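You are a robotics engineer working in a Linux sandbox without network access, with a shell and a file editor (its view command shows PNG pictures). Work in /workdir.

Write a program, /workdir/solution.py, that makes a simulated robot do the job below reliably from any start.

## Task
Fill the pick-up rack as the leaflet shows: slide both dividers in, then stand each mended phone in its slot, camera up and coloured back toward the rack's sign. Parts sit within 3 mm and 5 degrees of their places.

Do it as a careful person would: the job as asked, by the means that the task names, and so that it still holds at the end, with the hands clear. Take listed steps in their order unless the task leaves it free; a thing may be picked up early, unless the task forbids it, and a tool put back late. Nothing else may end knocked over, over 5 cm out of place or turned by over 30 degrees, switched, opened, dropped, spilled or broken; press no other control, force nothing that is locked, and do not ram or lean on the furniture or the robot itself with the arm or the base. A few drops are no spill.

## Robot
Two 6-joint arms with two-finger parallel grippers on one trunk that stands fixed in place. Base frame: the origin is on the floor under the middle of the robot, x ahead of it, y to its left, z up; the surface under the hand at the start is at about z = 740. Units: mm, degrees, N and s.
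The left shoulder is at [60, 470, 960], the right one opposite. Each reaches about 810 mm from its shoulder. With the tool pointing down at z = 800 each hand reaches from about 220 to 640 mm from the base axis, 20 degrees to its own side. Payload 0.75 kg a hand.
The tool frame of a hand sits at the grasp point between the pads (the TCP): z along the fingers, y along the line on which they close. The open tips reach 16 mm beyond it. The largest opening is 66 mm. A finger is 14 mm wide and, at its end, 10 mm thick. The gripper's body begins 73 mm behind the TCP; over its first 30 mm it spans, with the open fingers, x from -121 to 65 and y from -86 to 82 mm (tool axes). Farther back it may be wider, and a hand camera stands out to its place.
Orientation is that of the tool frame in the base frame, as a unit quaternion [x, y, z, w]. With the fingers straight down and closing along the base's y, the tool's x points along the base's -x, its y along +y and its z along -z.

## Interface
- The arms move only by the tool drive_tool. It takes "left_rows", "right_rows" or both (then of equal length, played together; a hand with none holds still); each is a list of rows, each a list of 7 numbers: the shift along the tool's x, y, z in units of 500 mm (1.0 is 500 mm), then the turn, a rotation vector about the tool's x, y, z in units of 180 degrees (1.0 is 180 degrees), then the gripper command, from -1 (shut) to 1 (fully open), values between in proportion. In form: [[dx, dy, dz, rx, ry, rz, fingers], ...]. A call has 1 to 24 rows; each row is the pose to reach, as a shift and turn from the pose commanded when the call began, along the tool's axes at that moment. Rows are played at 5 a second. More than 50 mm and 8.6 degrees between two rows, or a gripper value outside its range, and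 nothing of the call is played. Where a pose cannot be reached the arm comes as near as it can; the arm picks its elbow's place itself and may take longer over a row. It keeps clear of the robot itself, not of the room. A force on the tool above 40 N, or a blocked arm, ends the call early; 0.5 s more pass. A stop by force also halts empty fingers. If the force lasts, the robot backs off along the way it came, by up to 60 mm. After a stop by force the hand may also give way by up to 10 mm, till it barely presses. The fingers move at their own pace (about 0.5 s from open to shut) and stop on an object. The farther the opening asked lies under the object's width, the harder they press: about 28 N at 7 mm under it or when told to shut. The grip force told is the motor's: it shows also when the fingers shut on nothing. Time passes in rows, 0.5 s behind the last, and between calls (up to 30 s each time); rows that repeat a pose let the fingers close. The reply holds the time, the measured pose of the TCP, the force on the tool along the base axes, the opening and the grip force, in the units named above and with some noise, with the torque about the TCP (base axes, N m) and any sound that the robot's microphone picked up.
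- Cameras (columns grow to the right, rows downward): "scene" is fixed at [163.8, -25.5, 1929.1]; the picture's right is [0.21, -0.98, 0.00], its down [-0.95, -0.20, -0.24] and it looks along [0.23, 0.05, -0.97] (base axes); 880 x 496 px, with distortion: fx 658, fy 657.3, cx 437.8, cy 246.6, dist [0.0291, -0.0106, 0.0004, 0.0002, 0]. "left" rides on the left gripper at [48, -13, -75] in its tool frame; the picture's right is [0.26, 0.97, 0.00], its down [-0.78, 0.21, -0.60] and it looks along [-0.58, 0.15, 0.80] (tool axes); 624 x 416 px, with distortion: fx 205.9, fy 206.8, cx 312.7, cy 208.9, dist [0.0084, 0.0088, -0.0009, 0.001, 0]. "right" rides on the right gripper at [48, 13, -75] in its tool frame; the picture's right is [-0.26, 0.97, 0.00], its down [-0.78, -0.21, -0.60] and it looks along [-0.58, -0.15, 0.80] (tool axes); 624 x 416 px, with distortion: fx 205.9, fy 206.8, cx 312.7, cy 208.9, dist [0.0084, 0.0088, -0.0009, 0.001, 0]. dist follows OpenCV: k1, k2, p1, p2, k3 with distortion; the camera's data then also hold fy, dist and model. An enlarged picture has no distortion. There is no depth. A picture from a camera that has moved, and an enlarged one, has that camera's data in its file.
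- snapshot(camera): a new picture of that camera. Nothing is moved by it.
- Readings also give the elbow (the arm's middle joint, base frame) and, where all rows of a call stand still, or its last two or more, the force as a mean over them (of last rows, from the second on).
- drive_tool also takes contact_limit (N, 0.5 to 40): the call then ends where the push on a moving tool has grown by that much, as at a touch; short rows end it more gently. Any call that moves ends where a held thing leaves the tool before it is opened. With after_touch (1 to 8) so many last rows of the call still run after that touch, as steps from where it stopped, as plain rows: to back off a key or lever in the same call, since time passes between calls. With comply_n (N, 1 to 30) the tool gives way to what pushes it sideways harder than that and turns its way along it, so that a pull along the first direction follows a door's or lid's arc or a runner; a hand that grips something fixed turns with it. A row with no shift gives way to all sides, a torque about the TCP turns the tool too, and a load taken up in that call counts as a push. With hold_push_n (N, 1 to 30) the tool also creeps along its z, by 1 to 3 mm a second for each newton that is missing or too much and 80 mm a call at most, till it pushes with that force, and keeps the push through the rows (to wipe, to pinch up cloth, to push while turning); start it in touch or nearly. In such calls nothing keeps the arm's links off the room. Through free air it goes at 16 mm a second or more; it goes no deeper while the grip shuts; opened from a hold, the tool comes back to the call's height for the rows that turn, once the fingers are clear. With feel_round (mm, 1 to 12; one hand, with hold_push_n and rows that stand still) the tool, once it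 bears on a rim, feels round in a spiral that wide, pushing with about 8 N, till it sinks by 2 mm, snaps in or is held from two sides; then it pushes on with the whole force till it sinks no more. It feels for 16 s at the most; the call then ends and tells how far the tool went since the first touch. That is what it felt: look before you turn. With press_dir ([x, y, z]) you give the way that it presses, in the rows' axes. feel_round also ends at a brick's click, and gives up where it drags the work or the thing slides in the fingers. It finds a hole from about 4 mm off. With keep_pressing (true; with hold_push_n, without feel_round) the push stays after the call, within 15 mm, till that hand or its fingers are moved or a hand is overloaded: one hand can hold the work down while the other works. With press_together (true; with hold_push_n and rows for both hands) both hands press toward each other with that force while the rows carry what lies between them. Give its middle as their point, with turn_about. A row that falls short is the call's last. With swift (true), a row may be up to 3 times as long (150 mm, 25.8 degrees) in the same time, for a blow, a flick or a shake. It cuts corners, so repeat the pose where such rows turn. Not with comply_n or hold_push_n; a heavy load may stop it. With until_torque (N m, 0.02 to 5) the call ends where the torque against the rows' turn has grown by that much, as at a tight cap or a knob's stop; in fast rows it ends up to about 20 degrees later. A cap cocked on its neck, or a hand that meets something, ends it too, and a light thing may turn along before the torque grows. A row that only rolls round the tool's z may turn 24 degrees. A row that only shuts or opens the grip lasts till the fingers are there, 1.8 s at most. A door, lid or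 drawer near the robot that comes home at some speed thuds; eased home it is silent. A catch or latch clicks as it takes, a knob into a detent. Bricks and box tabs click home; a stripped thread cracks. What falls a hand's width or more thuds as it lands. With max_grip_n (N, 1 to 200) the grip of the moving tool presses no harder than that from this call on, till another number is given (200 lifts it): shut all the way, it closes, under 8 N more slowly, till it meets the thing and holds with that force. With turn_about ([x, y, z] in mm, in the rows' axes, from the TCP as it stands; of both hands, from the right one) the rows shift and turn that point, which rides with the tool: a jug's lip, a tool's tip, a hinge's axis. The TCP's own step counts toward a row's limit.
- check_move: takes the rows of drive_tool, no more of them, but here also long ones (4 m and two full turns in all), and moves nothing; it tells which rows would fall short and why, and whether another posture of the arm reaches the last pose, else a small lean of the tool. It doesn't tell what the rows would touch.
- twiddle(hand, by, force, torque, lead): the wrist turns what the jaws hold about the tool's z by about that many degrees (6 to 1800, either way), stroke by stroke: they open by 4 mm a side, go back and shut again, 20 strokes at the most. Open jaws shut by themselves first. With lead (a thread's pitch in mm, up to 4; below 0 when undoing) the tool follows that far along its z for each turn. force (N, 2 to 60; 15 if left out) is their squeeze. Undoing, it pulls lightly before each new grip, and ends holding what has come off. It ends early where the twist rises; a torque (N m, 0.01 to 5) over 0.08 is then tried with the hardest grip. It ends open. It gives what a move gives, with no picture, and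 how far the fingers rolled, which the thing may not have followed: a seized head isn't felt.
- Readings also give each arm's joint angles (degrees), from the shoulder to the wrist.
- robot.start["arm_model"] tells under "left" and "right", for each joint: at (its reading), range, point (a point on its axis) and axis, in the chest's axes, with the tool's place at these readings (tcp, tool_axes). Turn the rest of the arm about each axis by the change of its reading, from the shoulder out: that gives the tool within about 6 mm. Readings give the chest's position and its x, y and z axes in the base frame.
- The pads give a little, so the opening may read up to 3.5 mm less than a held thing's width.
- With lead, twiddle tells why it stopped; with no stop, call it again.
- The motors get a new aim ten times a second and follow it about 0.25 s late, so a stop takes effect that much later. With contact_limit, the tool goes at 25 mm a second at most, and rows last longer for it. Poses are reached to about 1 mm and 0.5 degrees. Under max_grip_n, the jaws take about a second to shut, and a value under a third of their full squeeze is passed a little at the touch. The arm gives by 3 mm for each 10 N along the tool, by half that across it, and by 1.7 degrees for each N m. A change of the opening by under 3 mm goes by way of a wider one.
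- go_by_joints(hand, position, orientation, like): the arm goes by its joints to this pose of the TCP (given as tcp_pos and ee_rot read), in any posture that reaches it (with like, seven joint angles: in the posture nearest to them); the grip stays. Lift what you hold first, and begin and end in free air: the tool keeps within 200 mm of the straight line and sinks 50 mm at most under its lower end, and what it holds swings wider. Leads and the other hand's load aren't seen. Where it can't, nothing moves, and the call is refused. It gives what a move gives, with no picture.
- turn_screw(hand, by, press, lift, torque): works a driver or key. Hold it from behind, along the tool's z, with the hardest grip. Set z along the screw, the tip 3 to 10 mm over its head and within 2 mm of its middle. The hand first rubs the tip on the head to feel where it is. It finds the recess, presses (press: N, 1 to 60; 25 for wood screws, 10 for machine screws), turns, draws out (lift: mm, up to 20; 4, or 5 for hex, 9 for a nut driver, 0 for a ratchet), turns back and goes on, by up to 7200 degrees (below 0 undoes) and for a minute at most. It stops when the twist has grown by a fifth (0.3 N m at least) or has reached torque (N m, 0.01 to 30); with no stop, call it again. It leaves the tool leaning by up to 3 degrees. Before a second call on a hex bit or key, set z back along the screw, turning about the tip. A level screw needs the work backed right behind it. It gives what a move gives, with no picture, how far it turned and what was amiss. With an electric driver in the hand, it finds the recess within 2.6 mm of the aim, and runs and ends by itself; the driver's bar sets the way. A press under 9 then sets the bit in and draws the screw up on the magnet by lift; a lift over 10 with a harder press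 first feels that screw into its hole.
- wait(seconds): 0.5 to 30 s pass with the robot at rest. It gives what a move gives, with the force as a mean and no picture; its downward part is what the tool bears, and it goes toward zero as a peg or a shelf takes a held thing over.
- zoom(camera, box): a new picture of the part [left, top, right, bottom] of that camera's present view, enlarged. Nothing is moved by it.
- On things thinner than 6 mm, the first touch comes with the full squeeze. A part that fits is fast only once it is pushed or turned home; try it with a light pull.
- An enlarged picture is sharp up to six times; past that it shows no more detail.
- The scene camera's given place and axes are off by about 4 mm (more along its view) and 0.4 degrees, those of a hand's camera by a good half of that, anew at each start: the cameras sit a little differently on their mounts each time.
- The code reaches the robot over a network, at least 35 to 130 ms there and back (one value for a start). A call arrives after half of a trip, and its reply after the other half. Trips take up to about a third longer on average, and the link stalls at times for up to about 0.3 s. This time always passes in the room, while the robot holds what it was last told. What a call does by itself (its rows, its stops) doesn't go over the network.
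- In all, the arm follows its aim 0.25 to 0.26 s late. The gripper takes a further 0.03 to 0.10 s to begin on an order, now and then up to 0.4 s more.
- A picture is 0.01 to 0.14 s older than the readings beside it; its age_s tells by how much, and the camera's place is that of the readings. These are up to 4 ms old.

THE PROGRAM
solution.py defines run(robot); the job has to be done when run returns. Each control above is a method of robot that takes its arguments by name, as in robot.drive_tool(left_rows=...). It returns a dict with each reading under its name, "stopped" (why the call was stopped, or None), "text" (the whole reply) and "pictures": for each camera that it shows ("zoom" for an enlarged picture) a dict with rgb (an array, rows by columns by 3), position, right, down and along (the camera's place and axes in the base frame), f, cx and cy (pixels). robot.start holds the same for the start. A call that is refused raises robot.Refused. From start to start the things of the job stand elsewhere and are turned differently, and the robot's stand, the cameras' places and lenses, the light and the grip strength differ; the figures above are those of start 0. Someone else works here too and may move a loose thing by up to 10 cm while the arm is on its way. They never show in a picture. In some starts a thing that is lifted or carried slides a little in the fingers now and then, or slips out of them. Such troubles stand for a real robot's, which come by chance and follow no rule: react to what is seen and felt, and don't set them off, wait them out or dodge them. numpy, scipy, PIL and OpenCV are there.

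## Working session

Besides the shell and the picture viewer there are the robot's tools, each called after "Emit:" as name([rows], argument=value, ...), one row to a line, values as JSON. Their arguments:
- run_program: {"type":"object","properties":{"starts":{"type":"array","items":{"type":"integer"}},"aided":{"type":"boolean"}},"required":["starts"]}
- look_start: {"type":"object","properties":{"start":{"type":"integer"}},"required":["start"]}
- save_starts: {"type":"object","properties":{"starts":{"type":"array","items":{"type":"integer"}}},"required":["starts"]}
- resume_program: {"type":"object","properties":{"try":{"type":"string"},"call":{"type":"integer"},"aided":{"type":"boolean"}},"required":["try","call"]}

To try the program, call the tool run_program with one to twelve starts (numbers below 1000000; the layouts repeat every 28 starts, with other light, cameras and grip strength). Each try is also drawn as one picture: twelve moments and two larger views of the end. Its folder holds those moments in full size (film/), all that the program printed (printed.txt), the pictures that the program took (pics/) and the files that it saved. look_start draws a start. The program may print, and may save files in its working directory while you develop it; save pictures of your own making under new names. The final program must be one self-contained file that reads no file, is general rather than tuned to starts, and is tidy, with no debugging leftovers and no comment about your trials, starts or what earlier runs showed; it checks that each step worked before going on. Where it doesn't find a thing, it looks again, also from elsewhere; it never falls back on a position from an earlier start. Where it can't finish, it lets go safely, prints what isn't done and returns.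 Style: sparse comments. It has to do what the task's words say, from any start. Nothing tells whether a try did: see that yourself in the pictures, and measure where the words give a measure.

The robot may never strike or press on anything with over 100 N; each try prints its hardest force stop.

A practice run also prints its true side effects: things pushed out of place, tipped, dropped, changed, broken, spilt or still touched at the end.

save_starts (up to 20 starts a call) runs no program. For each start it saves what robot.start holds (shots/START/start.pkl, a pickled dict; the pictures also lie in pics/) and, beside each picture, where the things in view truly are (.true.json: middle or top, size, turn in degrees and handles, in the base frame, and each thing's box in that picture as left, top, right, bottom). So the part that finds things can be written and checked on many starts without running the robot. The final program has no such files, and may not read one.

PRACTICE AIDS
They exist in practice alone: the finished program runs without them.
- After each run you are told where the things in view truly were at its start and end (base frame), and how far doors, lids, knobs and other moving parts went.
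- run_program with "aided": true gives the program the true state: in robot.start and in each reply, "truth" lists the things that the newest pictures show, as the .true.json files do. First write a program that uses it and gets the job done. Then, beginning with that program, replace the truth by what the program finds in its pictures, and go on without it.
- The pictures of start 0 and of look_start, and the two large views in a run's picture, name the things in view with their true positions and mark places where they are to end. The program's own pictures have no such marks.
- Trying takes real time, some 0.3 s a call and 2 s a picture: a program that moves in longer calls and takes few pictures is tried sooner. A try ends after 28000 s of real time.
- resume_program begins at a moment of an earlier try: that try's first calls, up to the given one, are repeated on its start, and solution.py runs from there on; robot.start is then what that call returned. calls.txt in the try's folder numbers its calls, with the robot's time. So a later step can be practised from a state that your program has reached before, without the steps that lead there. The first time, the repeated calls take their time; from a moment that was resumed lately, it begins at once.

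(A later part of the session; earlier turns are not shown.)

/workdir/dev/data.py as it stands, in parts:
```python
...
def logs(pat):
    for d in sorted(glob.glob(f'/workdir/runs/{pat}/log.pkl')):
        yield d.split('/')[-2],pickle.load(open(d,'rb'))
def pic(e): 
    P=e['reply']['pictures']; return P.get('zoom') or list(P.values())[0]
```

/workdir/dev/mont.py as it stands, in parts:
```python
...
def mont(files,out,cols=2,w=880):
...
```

```bash
cd /workdir; cat dev/vis0.py; cat dev/cal2.py; cat dev/data.py; cat dev/mont.py; cat dev/e3.py
```

```text
from p1_geom import *
import json
class View:
    def __init__(s,pic,T=None):
        s.f,s.c=pic['f'],np.array([pic['cx'],pic['cy']])
        U,_,V=np.linalg.svd(np.c_[pic['right'],pic['down'],pic['along']])
        s.T=pose(U@V,pic['position']); s.rgb=pic['rgb']; s.img=s.rgb.astype(np.float32)
        s.size=np.array(s.rgb.shape[1::-1])
    def pixels(s,P): return s.c+s.f*P[...,:2]/np.maximum(P[...,2:],1e-3)
    def rays(s,u): return np.concatenate([(u-s.c)/s.f,np.ones(u.shape[:-1]+(1,))],-1)
    def inside(s,u,m): return ((u>=m)&(u<=s.size-1-m)).all(-1)
    def sample(s,u,img=None):
        u=u.astype(np.float32)
        return cv2.remap(s.img if img is None else img,u[...,0],u[...,1],cv2.INTER_LINEAR,borderMode=cv2.BORDER_REPLICATE)
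def hit(solid,M,rays):
    I=inv(M); t,f=solid.cast(I[:3,3],rays.reshape(-1,3)@I[:3,:3].T)
    return t.reshape(rays.shape[:-1]),f.reshape(rays.shape[:-1])
RP=dict(hf=49.5,yk=40,t=6,xd=41.5,wd=4,ws=12,pitch=40,z0=45,z1=63,z2=81,z3=90,W=58,ch=2,cv=3,cd=1.4,tw=5,H=97,L=129,zw=3.01)
def rack(p=RP):
    g=type('P',(),p)
    out=[prism([(-g.W,0),(-g.W,g.hf),(g.yk,g.H),(g.W,g.H),(g.W,0)],a,b) for a,b in((-g.L,g.t-g.L),(g.L-g.t,g.L))]
    xs=[(g.t-g.L,-g.xd-g.wd/2),(-g.xd+g.wd/2,g.xd-g.wd/2),(g.xd+g.wd/2,g.L-g.t)]
    h=g.ws/2
    ys=[(-g.W,-g.pitch-h,g.z0),(-g.pitch+h,-h,g.z1),(h,g.pitch-h,g.z2),(g.pitch+h,g.W,g.z3)]
    for a,b in xs:
        for c,d,z in ys:
            out.append(np.vstack([box(a,b,c,d,0,z-g.cv),box(a+g.cd,b-g.cd,c+g.ch,d-g.ch,z-1,z)]))
    out+=[box(-g.L+1,g.L-1,-g.W+.01,g.tw-g.W,0,g.z0-g.zw),box(-g.L+1,g.L-1,g.W-g.tw,g.W-.01,0,g.z3-g.zw),box(-g.L+1,g.L-1,-g.W+1,g.W-1,0,5)]
    return Solid(out)
def finger(side,w,grow=0):
    P=np.array([(x*s,side*(w/2+y),z) for s in(-1,1) for x,y,z in[(5+grow,-grow,17+grow),(5+grow,4+grow,17+grow),(30+grow,-grow,-45),(30+grow,26+grow,-45),(30+grow,-grow,-70),(30+grow,26+grow,-70)]])
    return P
def edge_points(view,solid,M,blockers,spacing):
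    E=solid.edges; o=inv(M)[:3,3]
    E=E[((E[:,2:]*(o-E[:,:1])).sum(-1)>0).any(1)]
    A,B=apply(M,E[:,0]),apply(M,E[:,1])
    n=np.clip(np.linalg.norm(view.pixels(A)-view.pixels(B),axis=1)/spacing,0,60).astype(int)
    i=np.repeat(np.arange(len(E)),n); k=np.concatenate([(np.arange(m)+.5)/m for m in n if m]+[[]])[:,None]
    X=E[i,0]*(1-k)+E[i,1]*k; D=unit(E[i,1]-E[i,0]); P=apply(M,X); u=view.pixels(P)
    ok=(P[:,2]>20)&view.inside(u,4)
    ok&=hit(solid,M,P)[0]>1-.6/np.linalg.norm(P,axis=1)
    for s,T in blockers: ok&=hit(s,T,P)[0]>1
    t=unit(view.pixels(apply(M,X+.1*D))-u)
    return X[ok],u[ok],np.c_[-t[:,1],t[:,0]][ok],i[ok]
def shades(solid):
    n=solid.planes[:,:3]; d=-solid.planes[:,3]
    outer=((abs(n[:,0])>.99)&(d>128))|((abs(n[:,1])>.99)&(d>57))
    key=np.c_[np.round(n*2.4),outer]
    _,first,cls=np.unique(key,axis=0,return_index=True,return_inverse=True)
    nz=n[first,2]
    prior=np.where(nz>.85,1,np.where(nz>.2,.78,np.where(outer[first],.66,.52)))
    return cls.ravel(),prior
def rack_match(view,solid,M,blockers,step,reach,learn,spacing=7):
    X,u,n,_=edge_points(view,solid,M,blockers,spacing)
    half=4
    fine=(np.arange(-3*half-1,3*half+2))/3*step
    rays=view.rays(u[:,None]+fine[:,None]*n[:,None])
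    t,f=hit(solid,M,rays); ok=np.ones(len(u),bool)
    for s,T in blockers: ok&=~(hit(s,T,rays[:,::13])[0]<t[:,::13]).any(1)
    X,u,n,f=X[ok],u[ok],n[ok],f[ok]
    cls,prior=shades(solid); c=np.where(f<0,len(prior),cls[f])
    o=np.arange(-half-reach,half+reach+1)*step
    img=cv2.GaussianBlur(view.img,(0,0),.55*step)
    tang=np.c_[n[:,1],-n[:,0]]
    real=sum(view.sample(u[:,None]+o[:,None]*n[:,None]+k*tang[:,None],img) for k in(-2,0,2))/3
    mid=real[:,reach:reach+2*half+1]; cm=c[:,1::3]
    top=np.percentile(mid[cm<len(prior)],80,axis=0)
    col=np.vstack([prior[:,None]**[1,1,1.6]*top,[0,0,0]])
    if learn:
        pure=(c[:,:-2:3]==cm)&(c[:,2::3]==cm)
        for k in range(len(prior)):
            m=pure&(cm==k)
            if m.sum()>15: col[k]=np.median(mid[m],0)
    bg=cm==len(prior)
    far=np.where(bg[:,:1],real[:,0],real[:,-1])
    tm=np.where((c==len(prior))[...,None],far[:,None],col[c])
    tm=gaussian_filter1d(tm,2.4,axis=1,mode='nearest')[:,1::3]
    gt=np.diff(tm,axis=1)*np.hanning(2*half+4)[2:-2,None]**.5; gr=np.diff(real,axis=1)
    W=np.lib.stride_tricks.sliding_window_view(gr,2*half,axis=1)
    et=np.sqrt((gt**2).sum((1,2)))
    sc=np.einsum('nsck,nkc->ns',W,gt)/(et[:,None]+3)/np.sqrt((W**2).sum((2,3))+(.6*et[:,None])**2+16)
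    ok=et>7
    return X[ok],u[ok],n[ok],sc[ok],np.arange(-reach,reach+1)*step
def peaks(sc,offs):
    a,b,c=sc[:,:-2],sc[:,1:-1],sc[:,2:]
    is_=(b>a)&(b>=c)&(b>.25)
    pos=offs[1:-1]+(offs[1]-offs[0])*.5*(a-c)/np.minimum(a-2*b+c,-1e-6)
    return np.where(is_,pos,0),np.where(is_,b,0)
def jac(view,M,X,n):
    P=apply(M,X); z=P[:,2:]
    g=view.f*np.c_[n/z,-(n*P[:,:2]).sum(1,keepdims=True)/z**2]@M[:3,:3]
    return np.c_[g,np.radians(np.cross(X,g))]
def solve(view,M,X,u,n,sc,offs,sig0,sig1,info=None):
    pos,val=peaks(sc,offs)
    for sig in np.geomspace(sig0,sig1,8):
        cur=((view.pixels(apply(M,X))-u)*n).sum(1)
        e=pos-cur[:,None]; w=val**3*np.exp(-.5*(e/sig)**2)
        tot=w.sum(1); r=(w*e).sum(1)/(tot+1e-9); wt=tot/(tot+.05)
        J=jac(view,M,X,n); H=J.T@(J*wt[:,None])
        M=M@twist(np.linalg.solve(H+np.eye(6)*.5,J.T@(wt*r)))
    return M,wt,r,H
def rack_coarse(view,solid,M,blockers,rng):
    X,u,n,_=edge_points(view,solid,M,blockers,9)
    k=3.
    cls,prior=shades(solid)
    f=hit(solid,M,view.rays(u[:,None]+np.array([-4,4])[:,None]*n[:,None]))[1]
    b=np.where(f<0,.3,prior[cls[f]]); con=b[:,1]-b[:,0]
    g=np.log(cv2.GaussianBlur(view.img[...,0],(0,0),2.5)+20)
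    G=np.dstack([cv2.Sobel(g,cv2.CV_32F,1,0),cv2.Sobel(g,cv2.CV_32F,0,1)])/8
    G=G/(np.linalg.norm(G,axis=2,keepdims=True)+.015)
    best=(-1e9,); R0=view.rays(u); a=np.arange(-rng,rng+.1,np.degrees(k/view.f))
    for roll in np.arange(-4.5,4.6,1.5):
        Rr=rz(roll); ax=unit(R0.mean(0)); Rr=rot(ax*roll)
        ex=unit(np.cross([0,1,0],ax)); ey=np.cross(ax,ex)
        P=R0@Rr.T; u0=view.pixels(P)
        dx=(view.pixels(P@rot(ex).T)-view.pixels(P@rot(-ex).T))/2; dy=(view.pixels(P@rot(ey).T)-view.pixels(P@rot(-ey).T))/2
        A,B=[v.ravel() for v in np.meshgrid(a,a)]
        U=u0+A[:,None,None]*dx+B[:,None,None]*dy
        s=((view.sample(U,G)*n).sum(-1)*view.inside(U,0))@con
        i=s.argmax()
        if s[i]>best[0]: best=(s[i],rot(A[i]*ex+B[i]*ey)@Rr)
    return pose(best[1])@M
def fit_rack(view,solid,M,blockers,coarse=7):
    if coarse: M=rack_coarse(view,solid,M,blockers,coarse)
    for step,reach,learn in((2.5,6,0),(1.6,5,0),(1,5,1),(1,3,1)):
        X,u,n,sc,offs=rack_match(view,solid,M,blockers,step,reach,learn)
        M,wt,r,H=solve(view,M,X,u,n,sc,offs,step*reach*.6,step*.8)
    return M,wt,r,H
def draw(view,solid,M,blockers,k=2,im=None,col=(0,0,255)):
    X,u,n,_=edge_points(view,solid,M,blockers,3)
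    if im is None: im=cv2.resize(view.rgb[:,:,::-1],None,fx=k,fy=k,interpolation=cv2.INTER_CUBIC)
    for p in u: cv2.circle(im,tuple(((p+.5)*k*8-4).astype(int).tolist()),6,col,-1,cv2.LINE_AA,3)
    return im
from vis0 import *
import pickle, lib0
np.set_printoptions(suppress=True,linewidth=200,precision=2)
D=[d for d in pickle.load(open('cal4.pkl','rb')) if d[4]>.7]
RK=pose(rz(83),[576,-218,743.5])
def run(name,model,n):
    def res(x):
        r=[]
        for q,T,C,M,w in D:
            Tt=model(q,T,x[9:]); K=RK@twist([x[6],x[7],0,0,0,x[8]])
            obs=K@inv(M)@inv(C@twist(x[:6]))
            r+=list(obs[:3,3]-Tt[:3,3])+list(3*rotvec(obs[:3,:3]@Tt[:3,:3].T))
        return np.r_[r,x[:3]*.3,x[3:6]*2,x[6:9]*2,x[9:]*.03]
    s=least_squares(res,np.zeros(9+n),loss='soft_l1'); r=s.fun[:6*len(D)].reshape(-1,6)
    print(name,'rms',np.sqrt((r**2).mean(0))/[1,1,1,3,3,3],'\n  cam',s.x[:6],'rack',s.x[6:9],'par',s.x[9:]); return r
run('const base',lambda q,T,x:pose(rot(x[3:])@T[:3,:3],T[:3,3]+x[:3]),6)
def jm(q,T,x):
    q=q.copy(); q[[0,1,3,4,5,6]]+=x[:6]; return lib0.fk('right',q)
run('joint',jm,6)
run('joint+shift',lambda q,T,x:shift(*x[6:9])@jm(q,T,x),9)
run('joint+base',lambda q,T,x:shift(60,-470,960)@twist(x[6:12])@shift(-60,470,-960)@jm(q,T,x),12)
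r=run('jointrot,const pos',lambda q,T,x:pose(jm(q,T,x)[:3,:3],T[:3,3]+x[6:9]),9)
import pickle,glob,numpy as np
def logs(pat):
    for d in sorted(glob.glob(f'/workdir/runs/{pat}/log.pkl')):
        yield d.split('/')[-2],pickle.load(open(d,'rb'))
def pic(e): 
    P=e['reply']['pictures']; return P.get('zoom') or list(P.values())[0]
import sys,cv2,numpy as np
def mont(files,out,cols=2,w=880):
    ims=[]
    for f in files:
        im=cv2.imread(f) if isinstance(f,str) else f
        im=cv2.resize(im,(w,int(im.shape[0]*w/im.shape[1])),interpolation=cv2.INTER_AREA)
        if isinstance(f,str): cv2.putText(im,f.split('/')[-1][:-4],(5,16),0,.55,(0,0,255),1)
        ims.append(im)
    h=max(i.shape[0] for i in ims)
    ims=[np.vstack([i,np.zeros((h-i.shape[0],w,3),np.uint8)]) for i in ims]
    while len(ims)%cols: ims.append(np.zeros_like(ims[0]))
    cv2.imwrite(out,np.vstack([np.hstack(ims[i:i+cols]) for i in range(0,len(ims),cols)]))
if __name__=='__main__':
    mont(sys.argv[3:],'/workdir/pics/m.png',int(sys.argv[1]),int(sys.argv[2]))
def run(robot):
    b=Bot(robot); t0=time.time(); rng=np.random.default_rng(1)
    PARK={'left':lookat(45,0,[290,700,1030]),'right':lookat(-45,0,[290,-700,1030])}
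    def go(h,T):
        for k in range(2):
            try: b.joints(h,T); return True
            except robot.Refused as e: print('refused',h,T[:3,3],e)
        return False
    def up(h,z=1000):
        T=b.cmd[h].copy(); 
        if T[2,3]<z-20:
            T[2,3]=z; T[:2,3]+=(SH[h]-T[:3,3])[:2]*.12; b.move(h,T,step=45)
    for h in SH: up(h,1030); go(h,PARK[h])
    sc=b.snap('scene','scene'); truth=b.log[-1]['reply']['truth']
    def sz(P,tag,cam='scene',p=sc,m=4):
        u=proj(p,P); lo=np.maximum(u.min(0)-m,0); hi=np.minimum(u.max(0)+m,p['rgb'].shape[1::-1])
        return b.zoom(cam,[*lo,*hi],tag)
    def rect(x0,x1,y0,y1,z=750): return [(x,y,z) for x in(x0,x1) for y in(y0,y1)]
    sz(rect(250,780,-560,480),'all')
    for y in (-400,-50,300): sz(rect(260,770,y-190,y+190),'tile')
    rack=[t for t in truth if t['name']=='pick-up rack'][0]; c=np.array(rack['centre']); RK=pose(Rz(rack['yaw']),c)
    corners=np.array([(x,y,z) for x in(-129,129) for y in(-58,58) for z in(-48,48)])@RK[:3,:3].T+c
    sz(corners,'rack')
    dv=[t for t in truth if t['name']=='rack divider']; dc=np.mean([t['centre'] for t in dv],0)
    sz(np.array(rect(-70,70,-70,70,0))+dc,'div')
    todo={'left':[],'right':[]}
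    for t in truth:
        if 'mended' not in t['name']: continue
        p=np.array(t['centre']); best=None
        for h in SH:
            for fl in(90,270):
                for tilt in range(0,46,5):
                    T=lookat(t['yaw']+fl,tilt,p); T[:3,3]-=T[:3,2]*65
                    q=ik(h,T)
                    if q is None or q[3]<30 or q[5]<15 or abs(q[6])>110: continue
                    if np.hypot(*(T[:2,3]-dc[:2]))<170 or np.hypot(*(T[:2,3]-c[:2]))<230: continue
                    cost=tilt+(h=='right')*15
                    if best is None or cost<best[0]: best=(cost,h,T)
        if best: todo[best[1]].append((t,best[2]))
    def cam_of(h):
        T=b.read(h); s=1 if h=='right' else -1; R=T[:3,:3]
        return dict(position=T[:3,3]+R@[48,13*s,-75],right=R@[-.26*s,.97,0],down=R@[-.78,-.21*s,-.6],along=R@[-.58,-.15*s,.8],f=206,cx=312,cy=208,rgb=np.zeros((416,624)))
    for h in SH:
        for t,T in todo[h]:
            U=T.copy(); U[:3,3]-=T[:3,2]*110
            if ik(h,U) is None: U[:2,3]+=(SH[h]-U[:3,3])[:2]*.06
            if not go(h,U): continue
            b.move(h,T,step=45); b.zoom(h,[110,10,514,280],'phone '+h+' '+t['name'].split()[0])
            b.move(h,U,step=45)
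        up(h)
        n=0; tries=0
        while n<5 and tries<20000:
            tries+=1
            aim=c+[0,0,20]
            if h=='right': p=aim+rng.uniform([-200,-200,130],[50,150,230])
            else: p=rng.uniform([300,0,950],[550,300,1050])
            z=(aim-p)/np.linalg.norm(aim-p); y=np.cross(z,rng.normal(size=3)); y/=np.linalg.norm(y)
            T=pose(np.c_[np.cross(y,z),y,z]@Ry(10),p); q=ik(h,T)
            if q is None or q[3]<42 or q[5]>115 or q[5]<20 or abs(q[6])>165 or abs(q[4])>120 or p[0]>600: continue
            if not go(h,T): continue
            sz(corners,'cal '+h,h,cam_of(h),25); n+=1
        if h=='right':
            for yaw,tilt,off in((dv[0]['yaw']+90,10,[0,0,125]),(40,20,[-10,-20,130])):
                if go(h,lookat(yaw,tilt,dc+off)): b.zoom(h,[150,20,474,236],'divh')
            up(h)
        go(h,PARK[h])
    print('real',time.time()-t0)
    b.save()
```

View /workdir/start0/pics/000_scene.png

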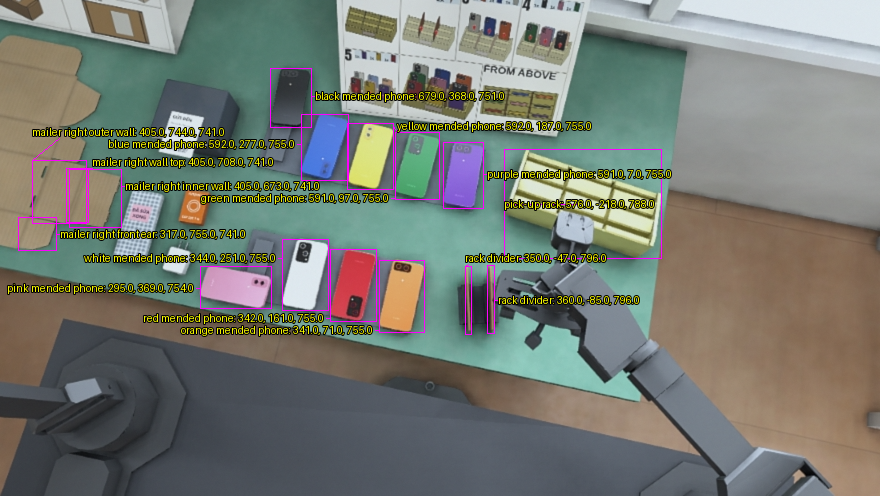

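```bash
cd /workdir/dev; cat > t1.py <<'E'
from data import *; from mont import mont
L=list(logs('00[56]*'))
mont([pic([e for e in l if e['tag']=='all'][0])['rgb'][:,:,::-1] for n,l in L],'/workdir/pics/a.png',2,800)
mont([pic(e)['rgb'][:,:,::-1] for n,l in L for e in l if e['tag']=='divh'][:12],'/workdir/pics/b.png',4,440)
print([n for n,l in L])
l=L[0][1]
for t in l[0]['reply']['truth']: print(t)
E
python t1.py
```

```text
['005_start0', '005_start2', '005_start3', '005_start4', '006_start10', '006_start11', '006_start13', '006_start5', '006_start7', '006_start8']
{'name': 'pick-up rack', 'centre': [576.0, -218.0, 788.0], 'size': [258.0, 116.0, 97.0], 'yaw': 83.0, 'tilt': 0, 'foot_top_z': [740.0, 837.0]}
{'name': 'rack divider', 'centre': [350.0, -47.0, 796.0], 'size': [3.0, 105.0, 104.0], 'yaw': -76.0, 'tilt': 2, 'foot_top_z': [744.0, 848.0]}
{'name': 'rack divider', 'centre': [360.0, -85.0, 796.0], 'size': [3.0, 105.0, 104.0], 'yaw': -76.0, 'tilt': 2, 'foot_top_z': [744.0, 848.0]}
{'name': 'white mended phone', 'centre': [344.0, 251.0, 755.0], 'size': [59.0, 125.0, 8.0], 'yaw': -89.0, 'tilt': 0, 'foot_top_z': [751.0, 759.0]}
{'name': 'blue mended phone', 'centre': [592.0, 277.0, 755.0], 'size': [59.0, 125.0, 8.0], 'yaw': 87.0, 'tilt': 0, 'foot_top_z': [751.0, 759.0]}
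{'name': 'orange mended phone', 'centre': [341.0, 71.0, 755.0], 'size': [59.0, 125.0, 8.0], 'yaw': -90.0, 'tilt': 0, 'foot_top_z': [751.0, 759.0]}
{'name': 'green mended phone', 'centre': [591.0, 97.0, 755.0], 'size': [59.0, 125.0, 8.0], 'yaw': -92.0, 'tilt': 0, 'foot_top_z': [751.0, 759.0]}
{'name': 'pink mended phone', 'centre': [295.0, 369.0, 754.0], 'size': [59.0, 125.0, 8.0], 'yaw': 180.0, 'tilt': 9, 'foot_top_z': [740.0, 767.0]}
{'name': 'black mended phone', 'centre': [679.0, 368.0, 751.0], 'size': [59.0, 125.0, 8.0], 'yaw': -83.0, 'tilt': 6, 'foot_top_z': [740.0, 762.0]}
{'name': 'red mended phone', 'centre': [342.0, 161.0, 755.0], 'size': [59.0, 125.0, 8.0], 'yaw': 90.0, 'tilt': 0, 'foot_top_z': [751.0, 759.0]}
{'name': 'yellow mended phone', 'centre': [592.0, 187.0, 755.0], 'size': [59.0, 125.0, 8.0], 'yaw': -92.0, 'tilt': 0, 'foot_top_z': [751.0, 759.0]}
{'name': 'purple mended phone', 'centre': [591.0, 7.0, 755.0], 'size': [59.0, 125.0, 8.0], 'yaw': -88.0, 'tilt': 0, 'foot_top_z': [751.0, 759.0]}
{'name': 'mailer right front ear', 'centre': [317.0, 755.0, 741.0], 'handles': [[321.0, 736.0, 741.0]], 'moves': 'turns', 'axis': [-1.0, 0.0, 0.0], 'pivot': [315.0, 780.0, 741.0], 'now': -0.0, 'shut_open': [90.0, 0.0]}
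{'name': 'mailer right wall top', 'centre': [405.0, 708.0, 741.0], 'moves': 'turns', 'axis': [-1.0, 0.0, 0.0], 'pivot': [405.0, 712.0, 741.0], 'now': 0.0, 'shut_open': [90.0, 0.0]}
{'name': 'mailer right inner wall', 'centre': [405.0, 673.0, 741.0], 'handles': [[405.0, 649.0, 741.0]], 'moves': 'turns', 'axis': [-1.0, 0.0, 0.0], 'pivot': [405.0, 705.0, 741.0], 'now': 0.0, 'shut_open': [90.0, 0.0]}
{'name': 'mailer right outer wall', 'centre': [405.0, 744.0, 741.0], 'moves': 'turns', 'axis': [-1.0, 0.0, 0.0], 'pivot': [405.0, 777.0, 741.0], 'now': -0.0, 'shut_open': [90.0, 0.0]}
```

View /workdir/pics/a.png

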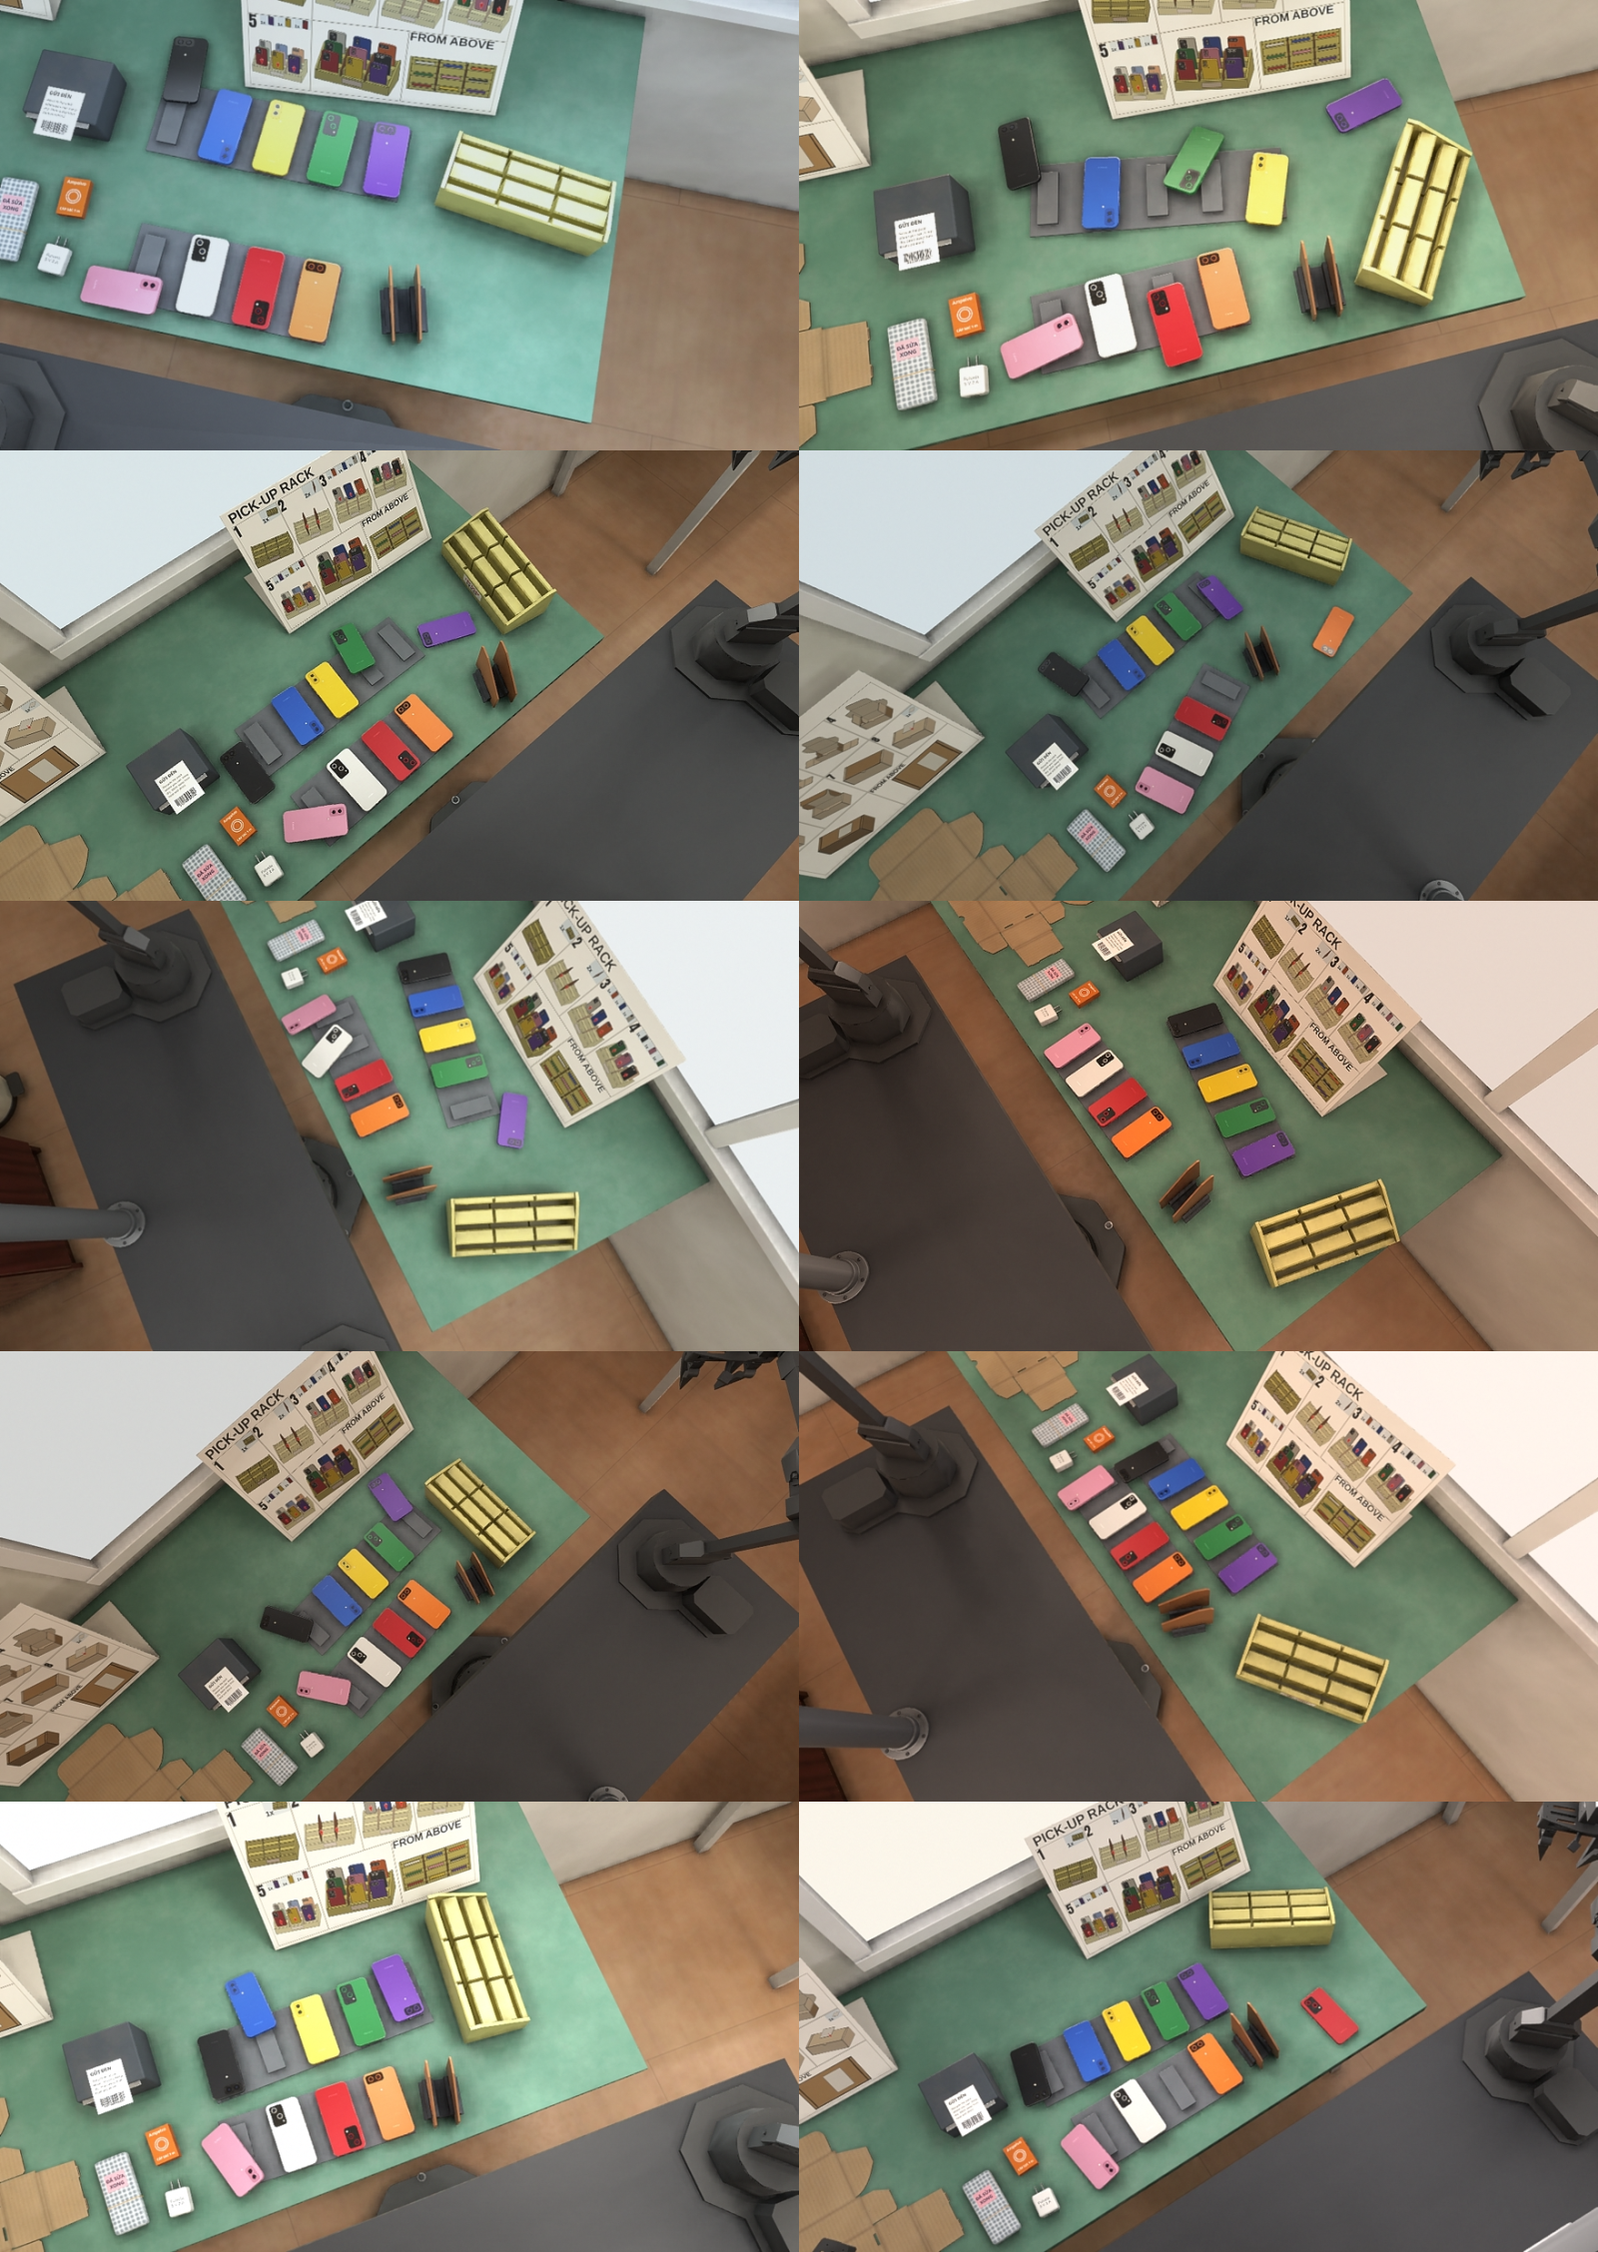

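View /workdir/pics/b.png

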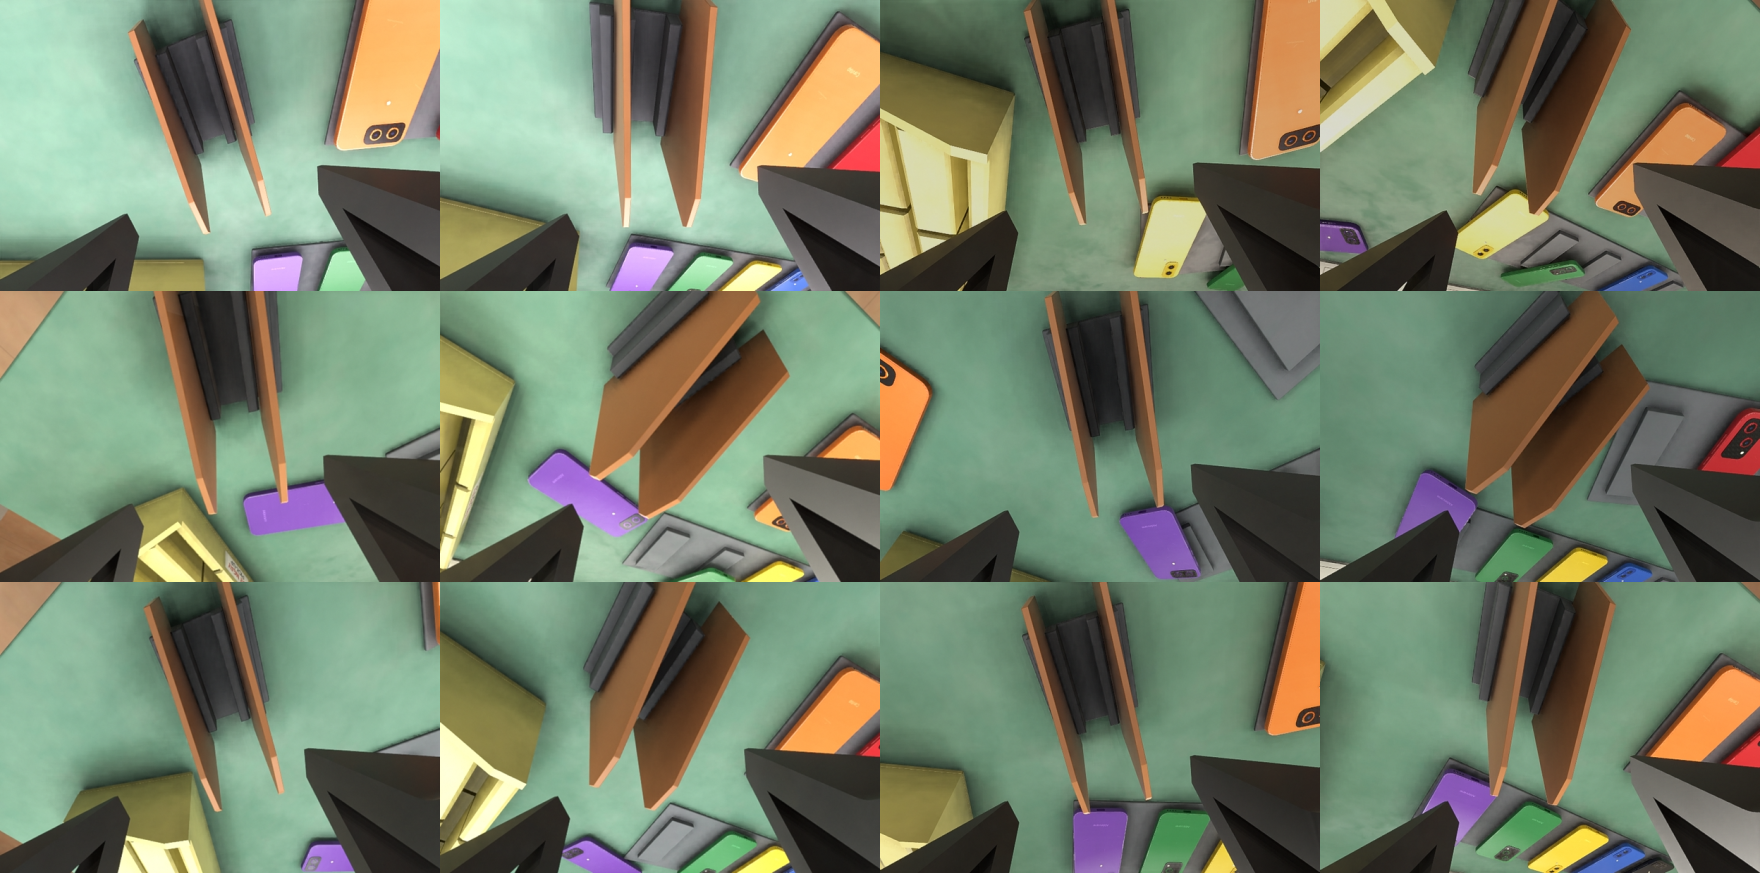

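```bash
cd /workdir/dev; cat > t1.py <<'E'
from data import *; from mont import mont
L=list(logs('00[56]*'))
ims=[]
for c in 'white blue orange green pink black red yellow purple'.split():
    a=[pic(e)['rgb'][:,:,::-1] for n,l in L for e in l if e['tag'].startswith('phone') and e['tag'].endswith(c)]
    ims+=[a[i%len(a)] for i in (0,2,5,6)]
mont(ims[:20],'/workdir/pics/a.png',4,470)
mont(ims[20:],'/workdir/pics/b.png',4,470)
E
python t1.py
```

```text
(no output)
```

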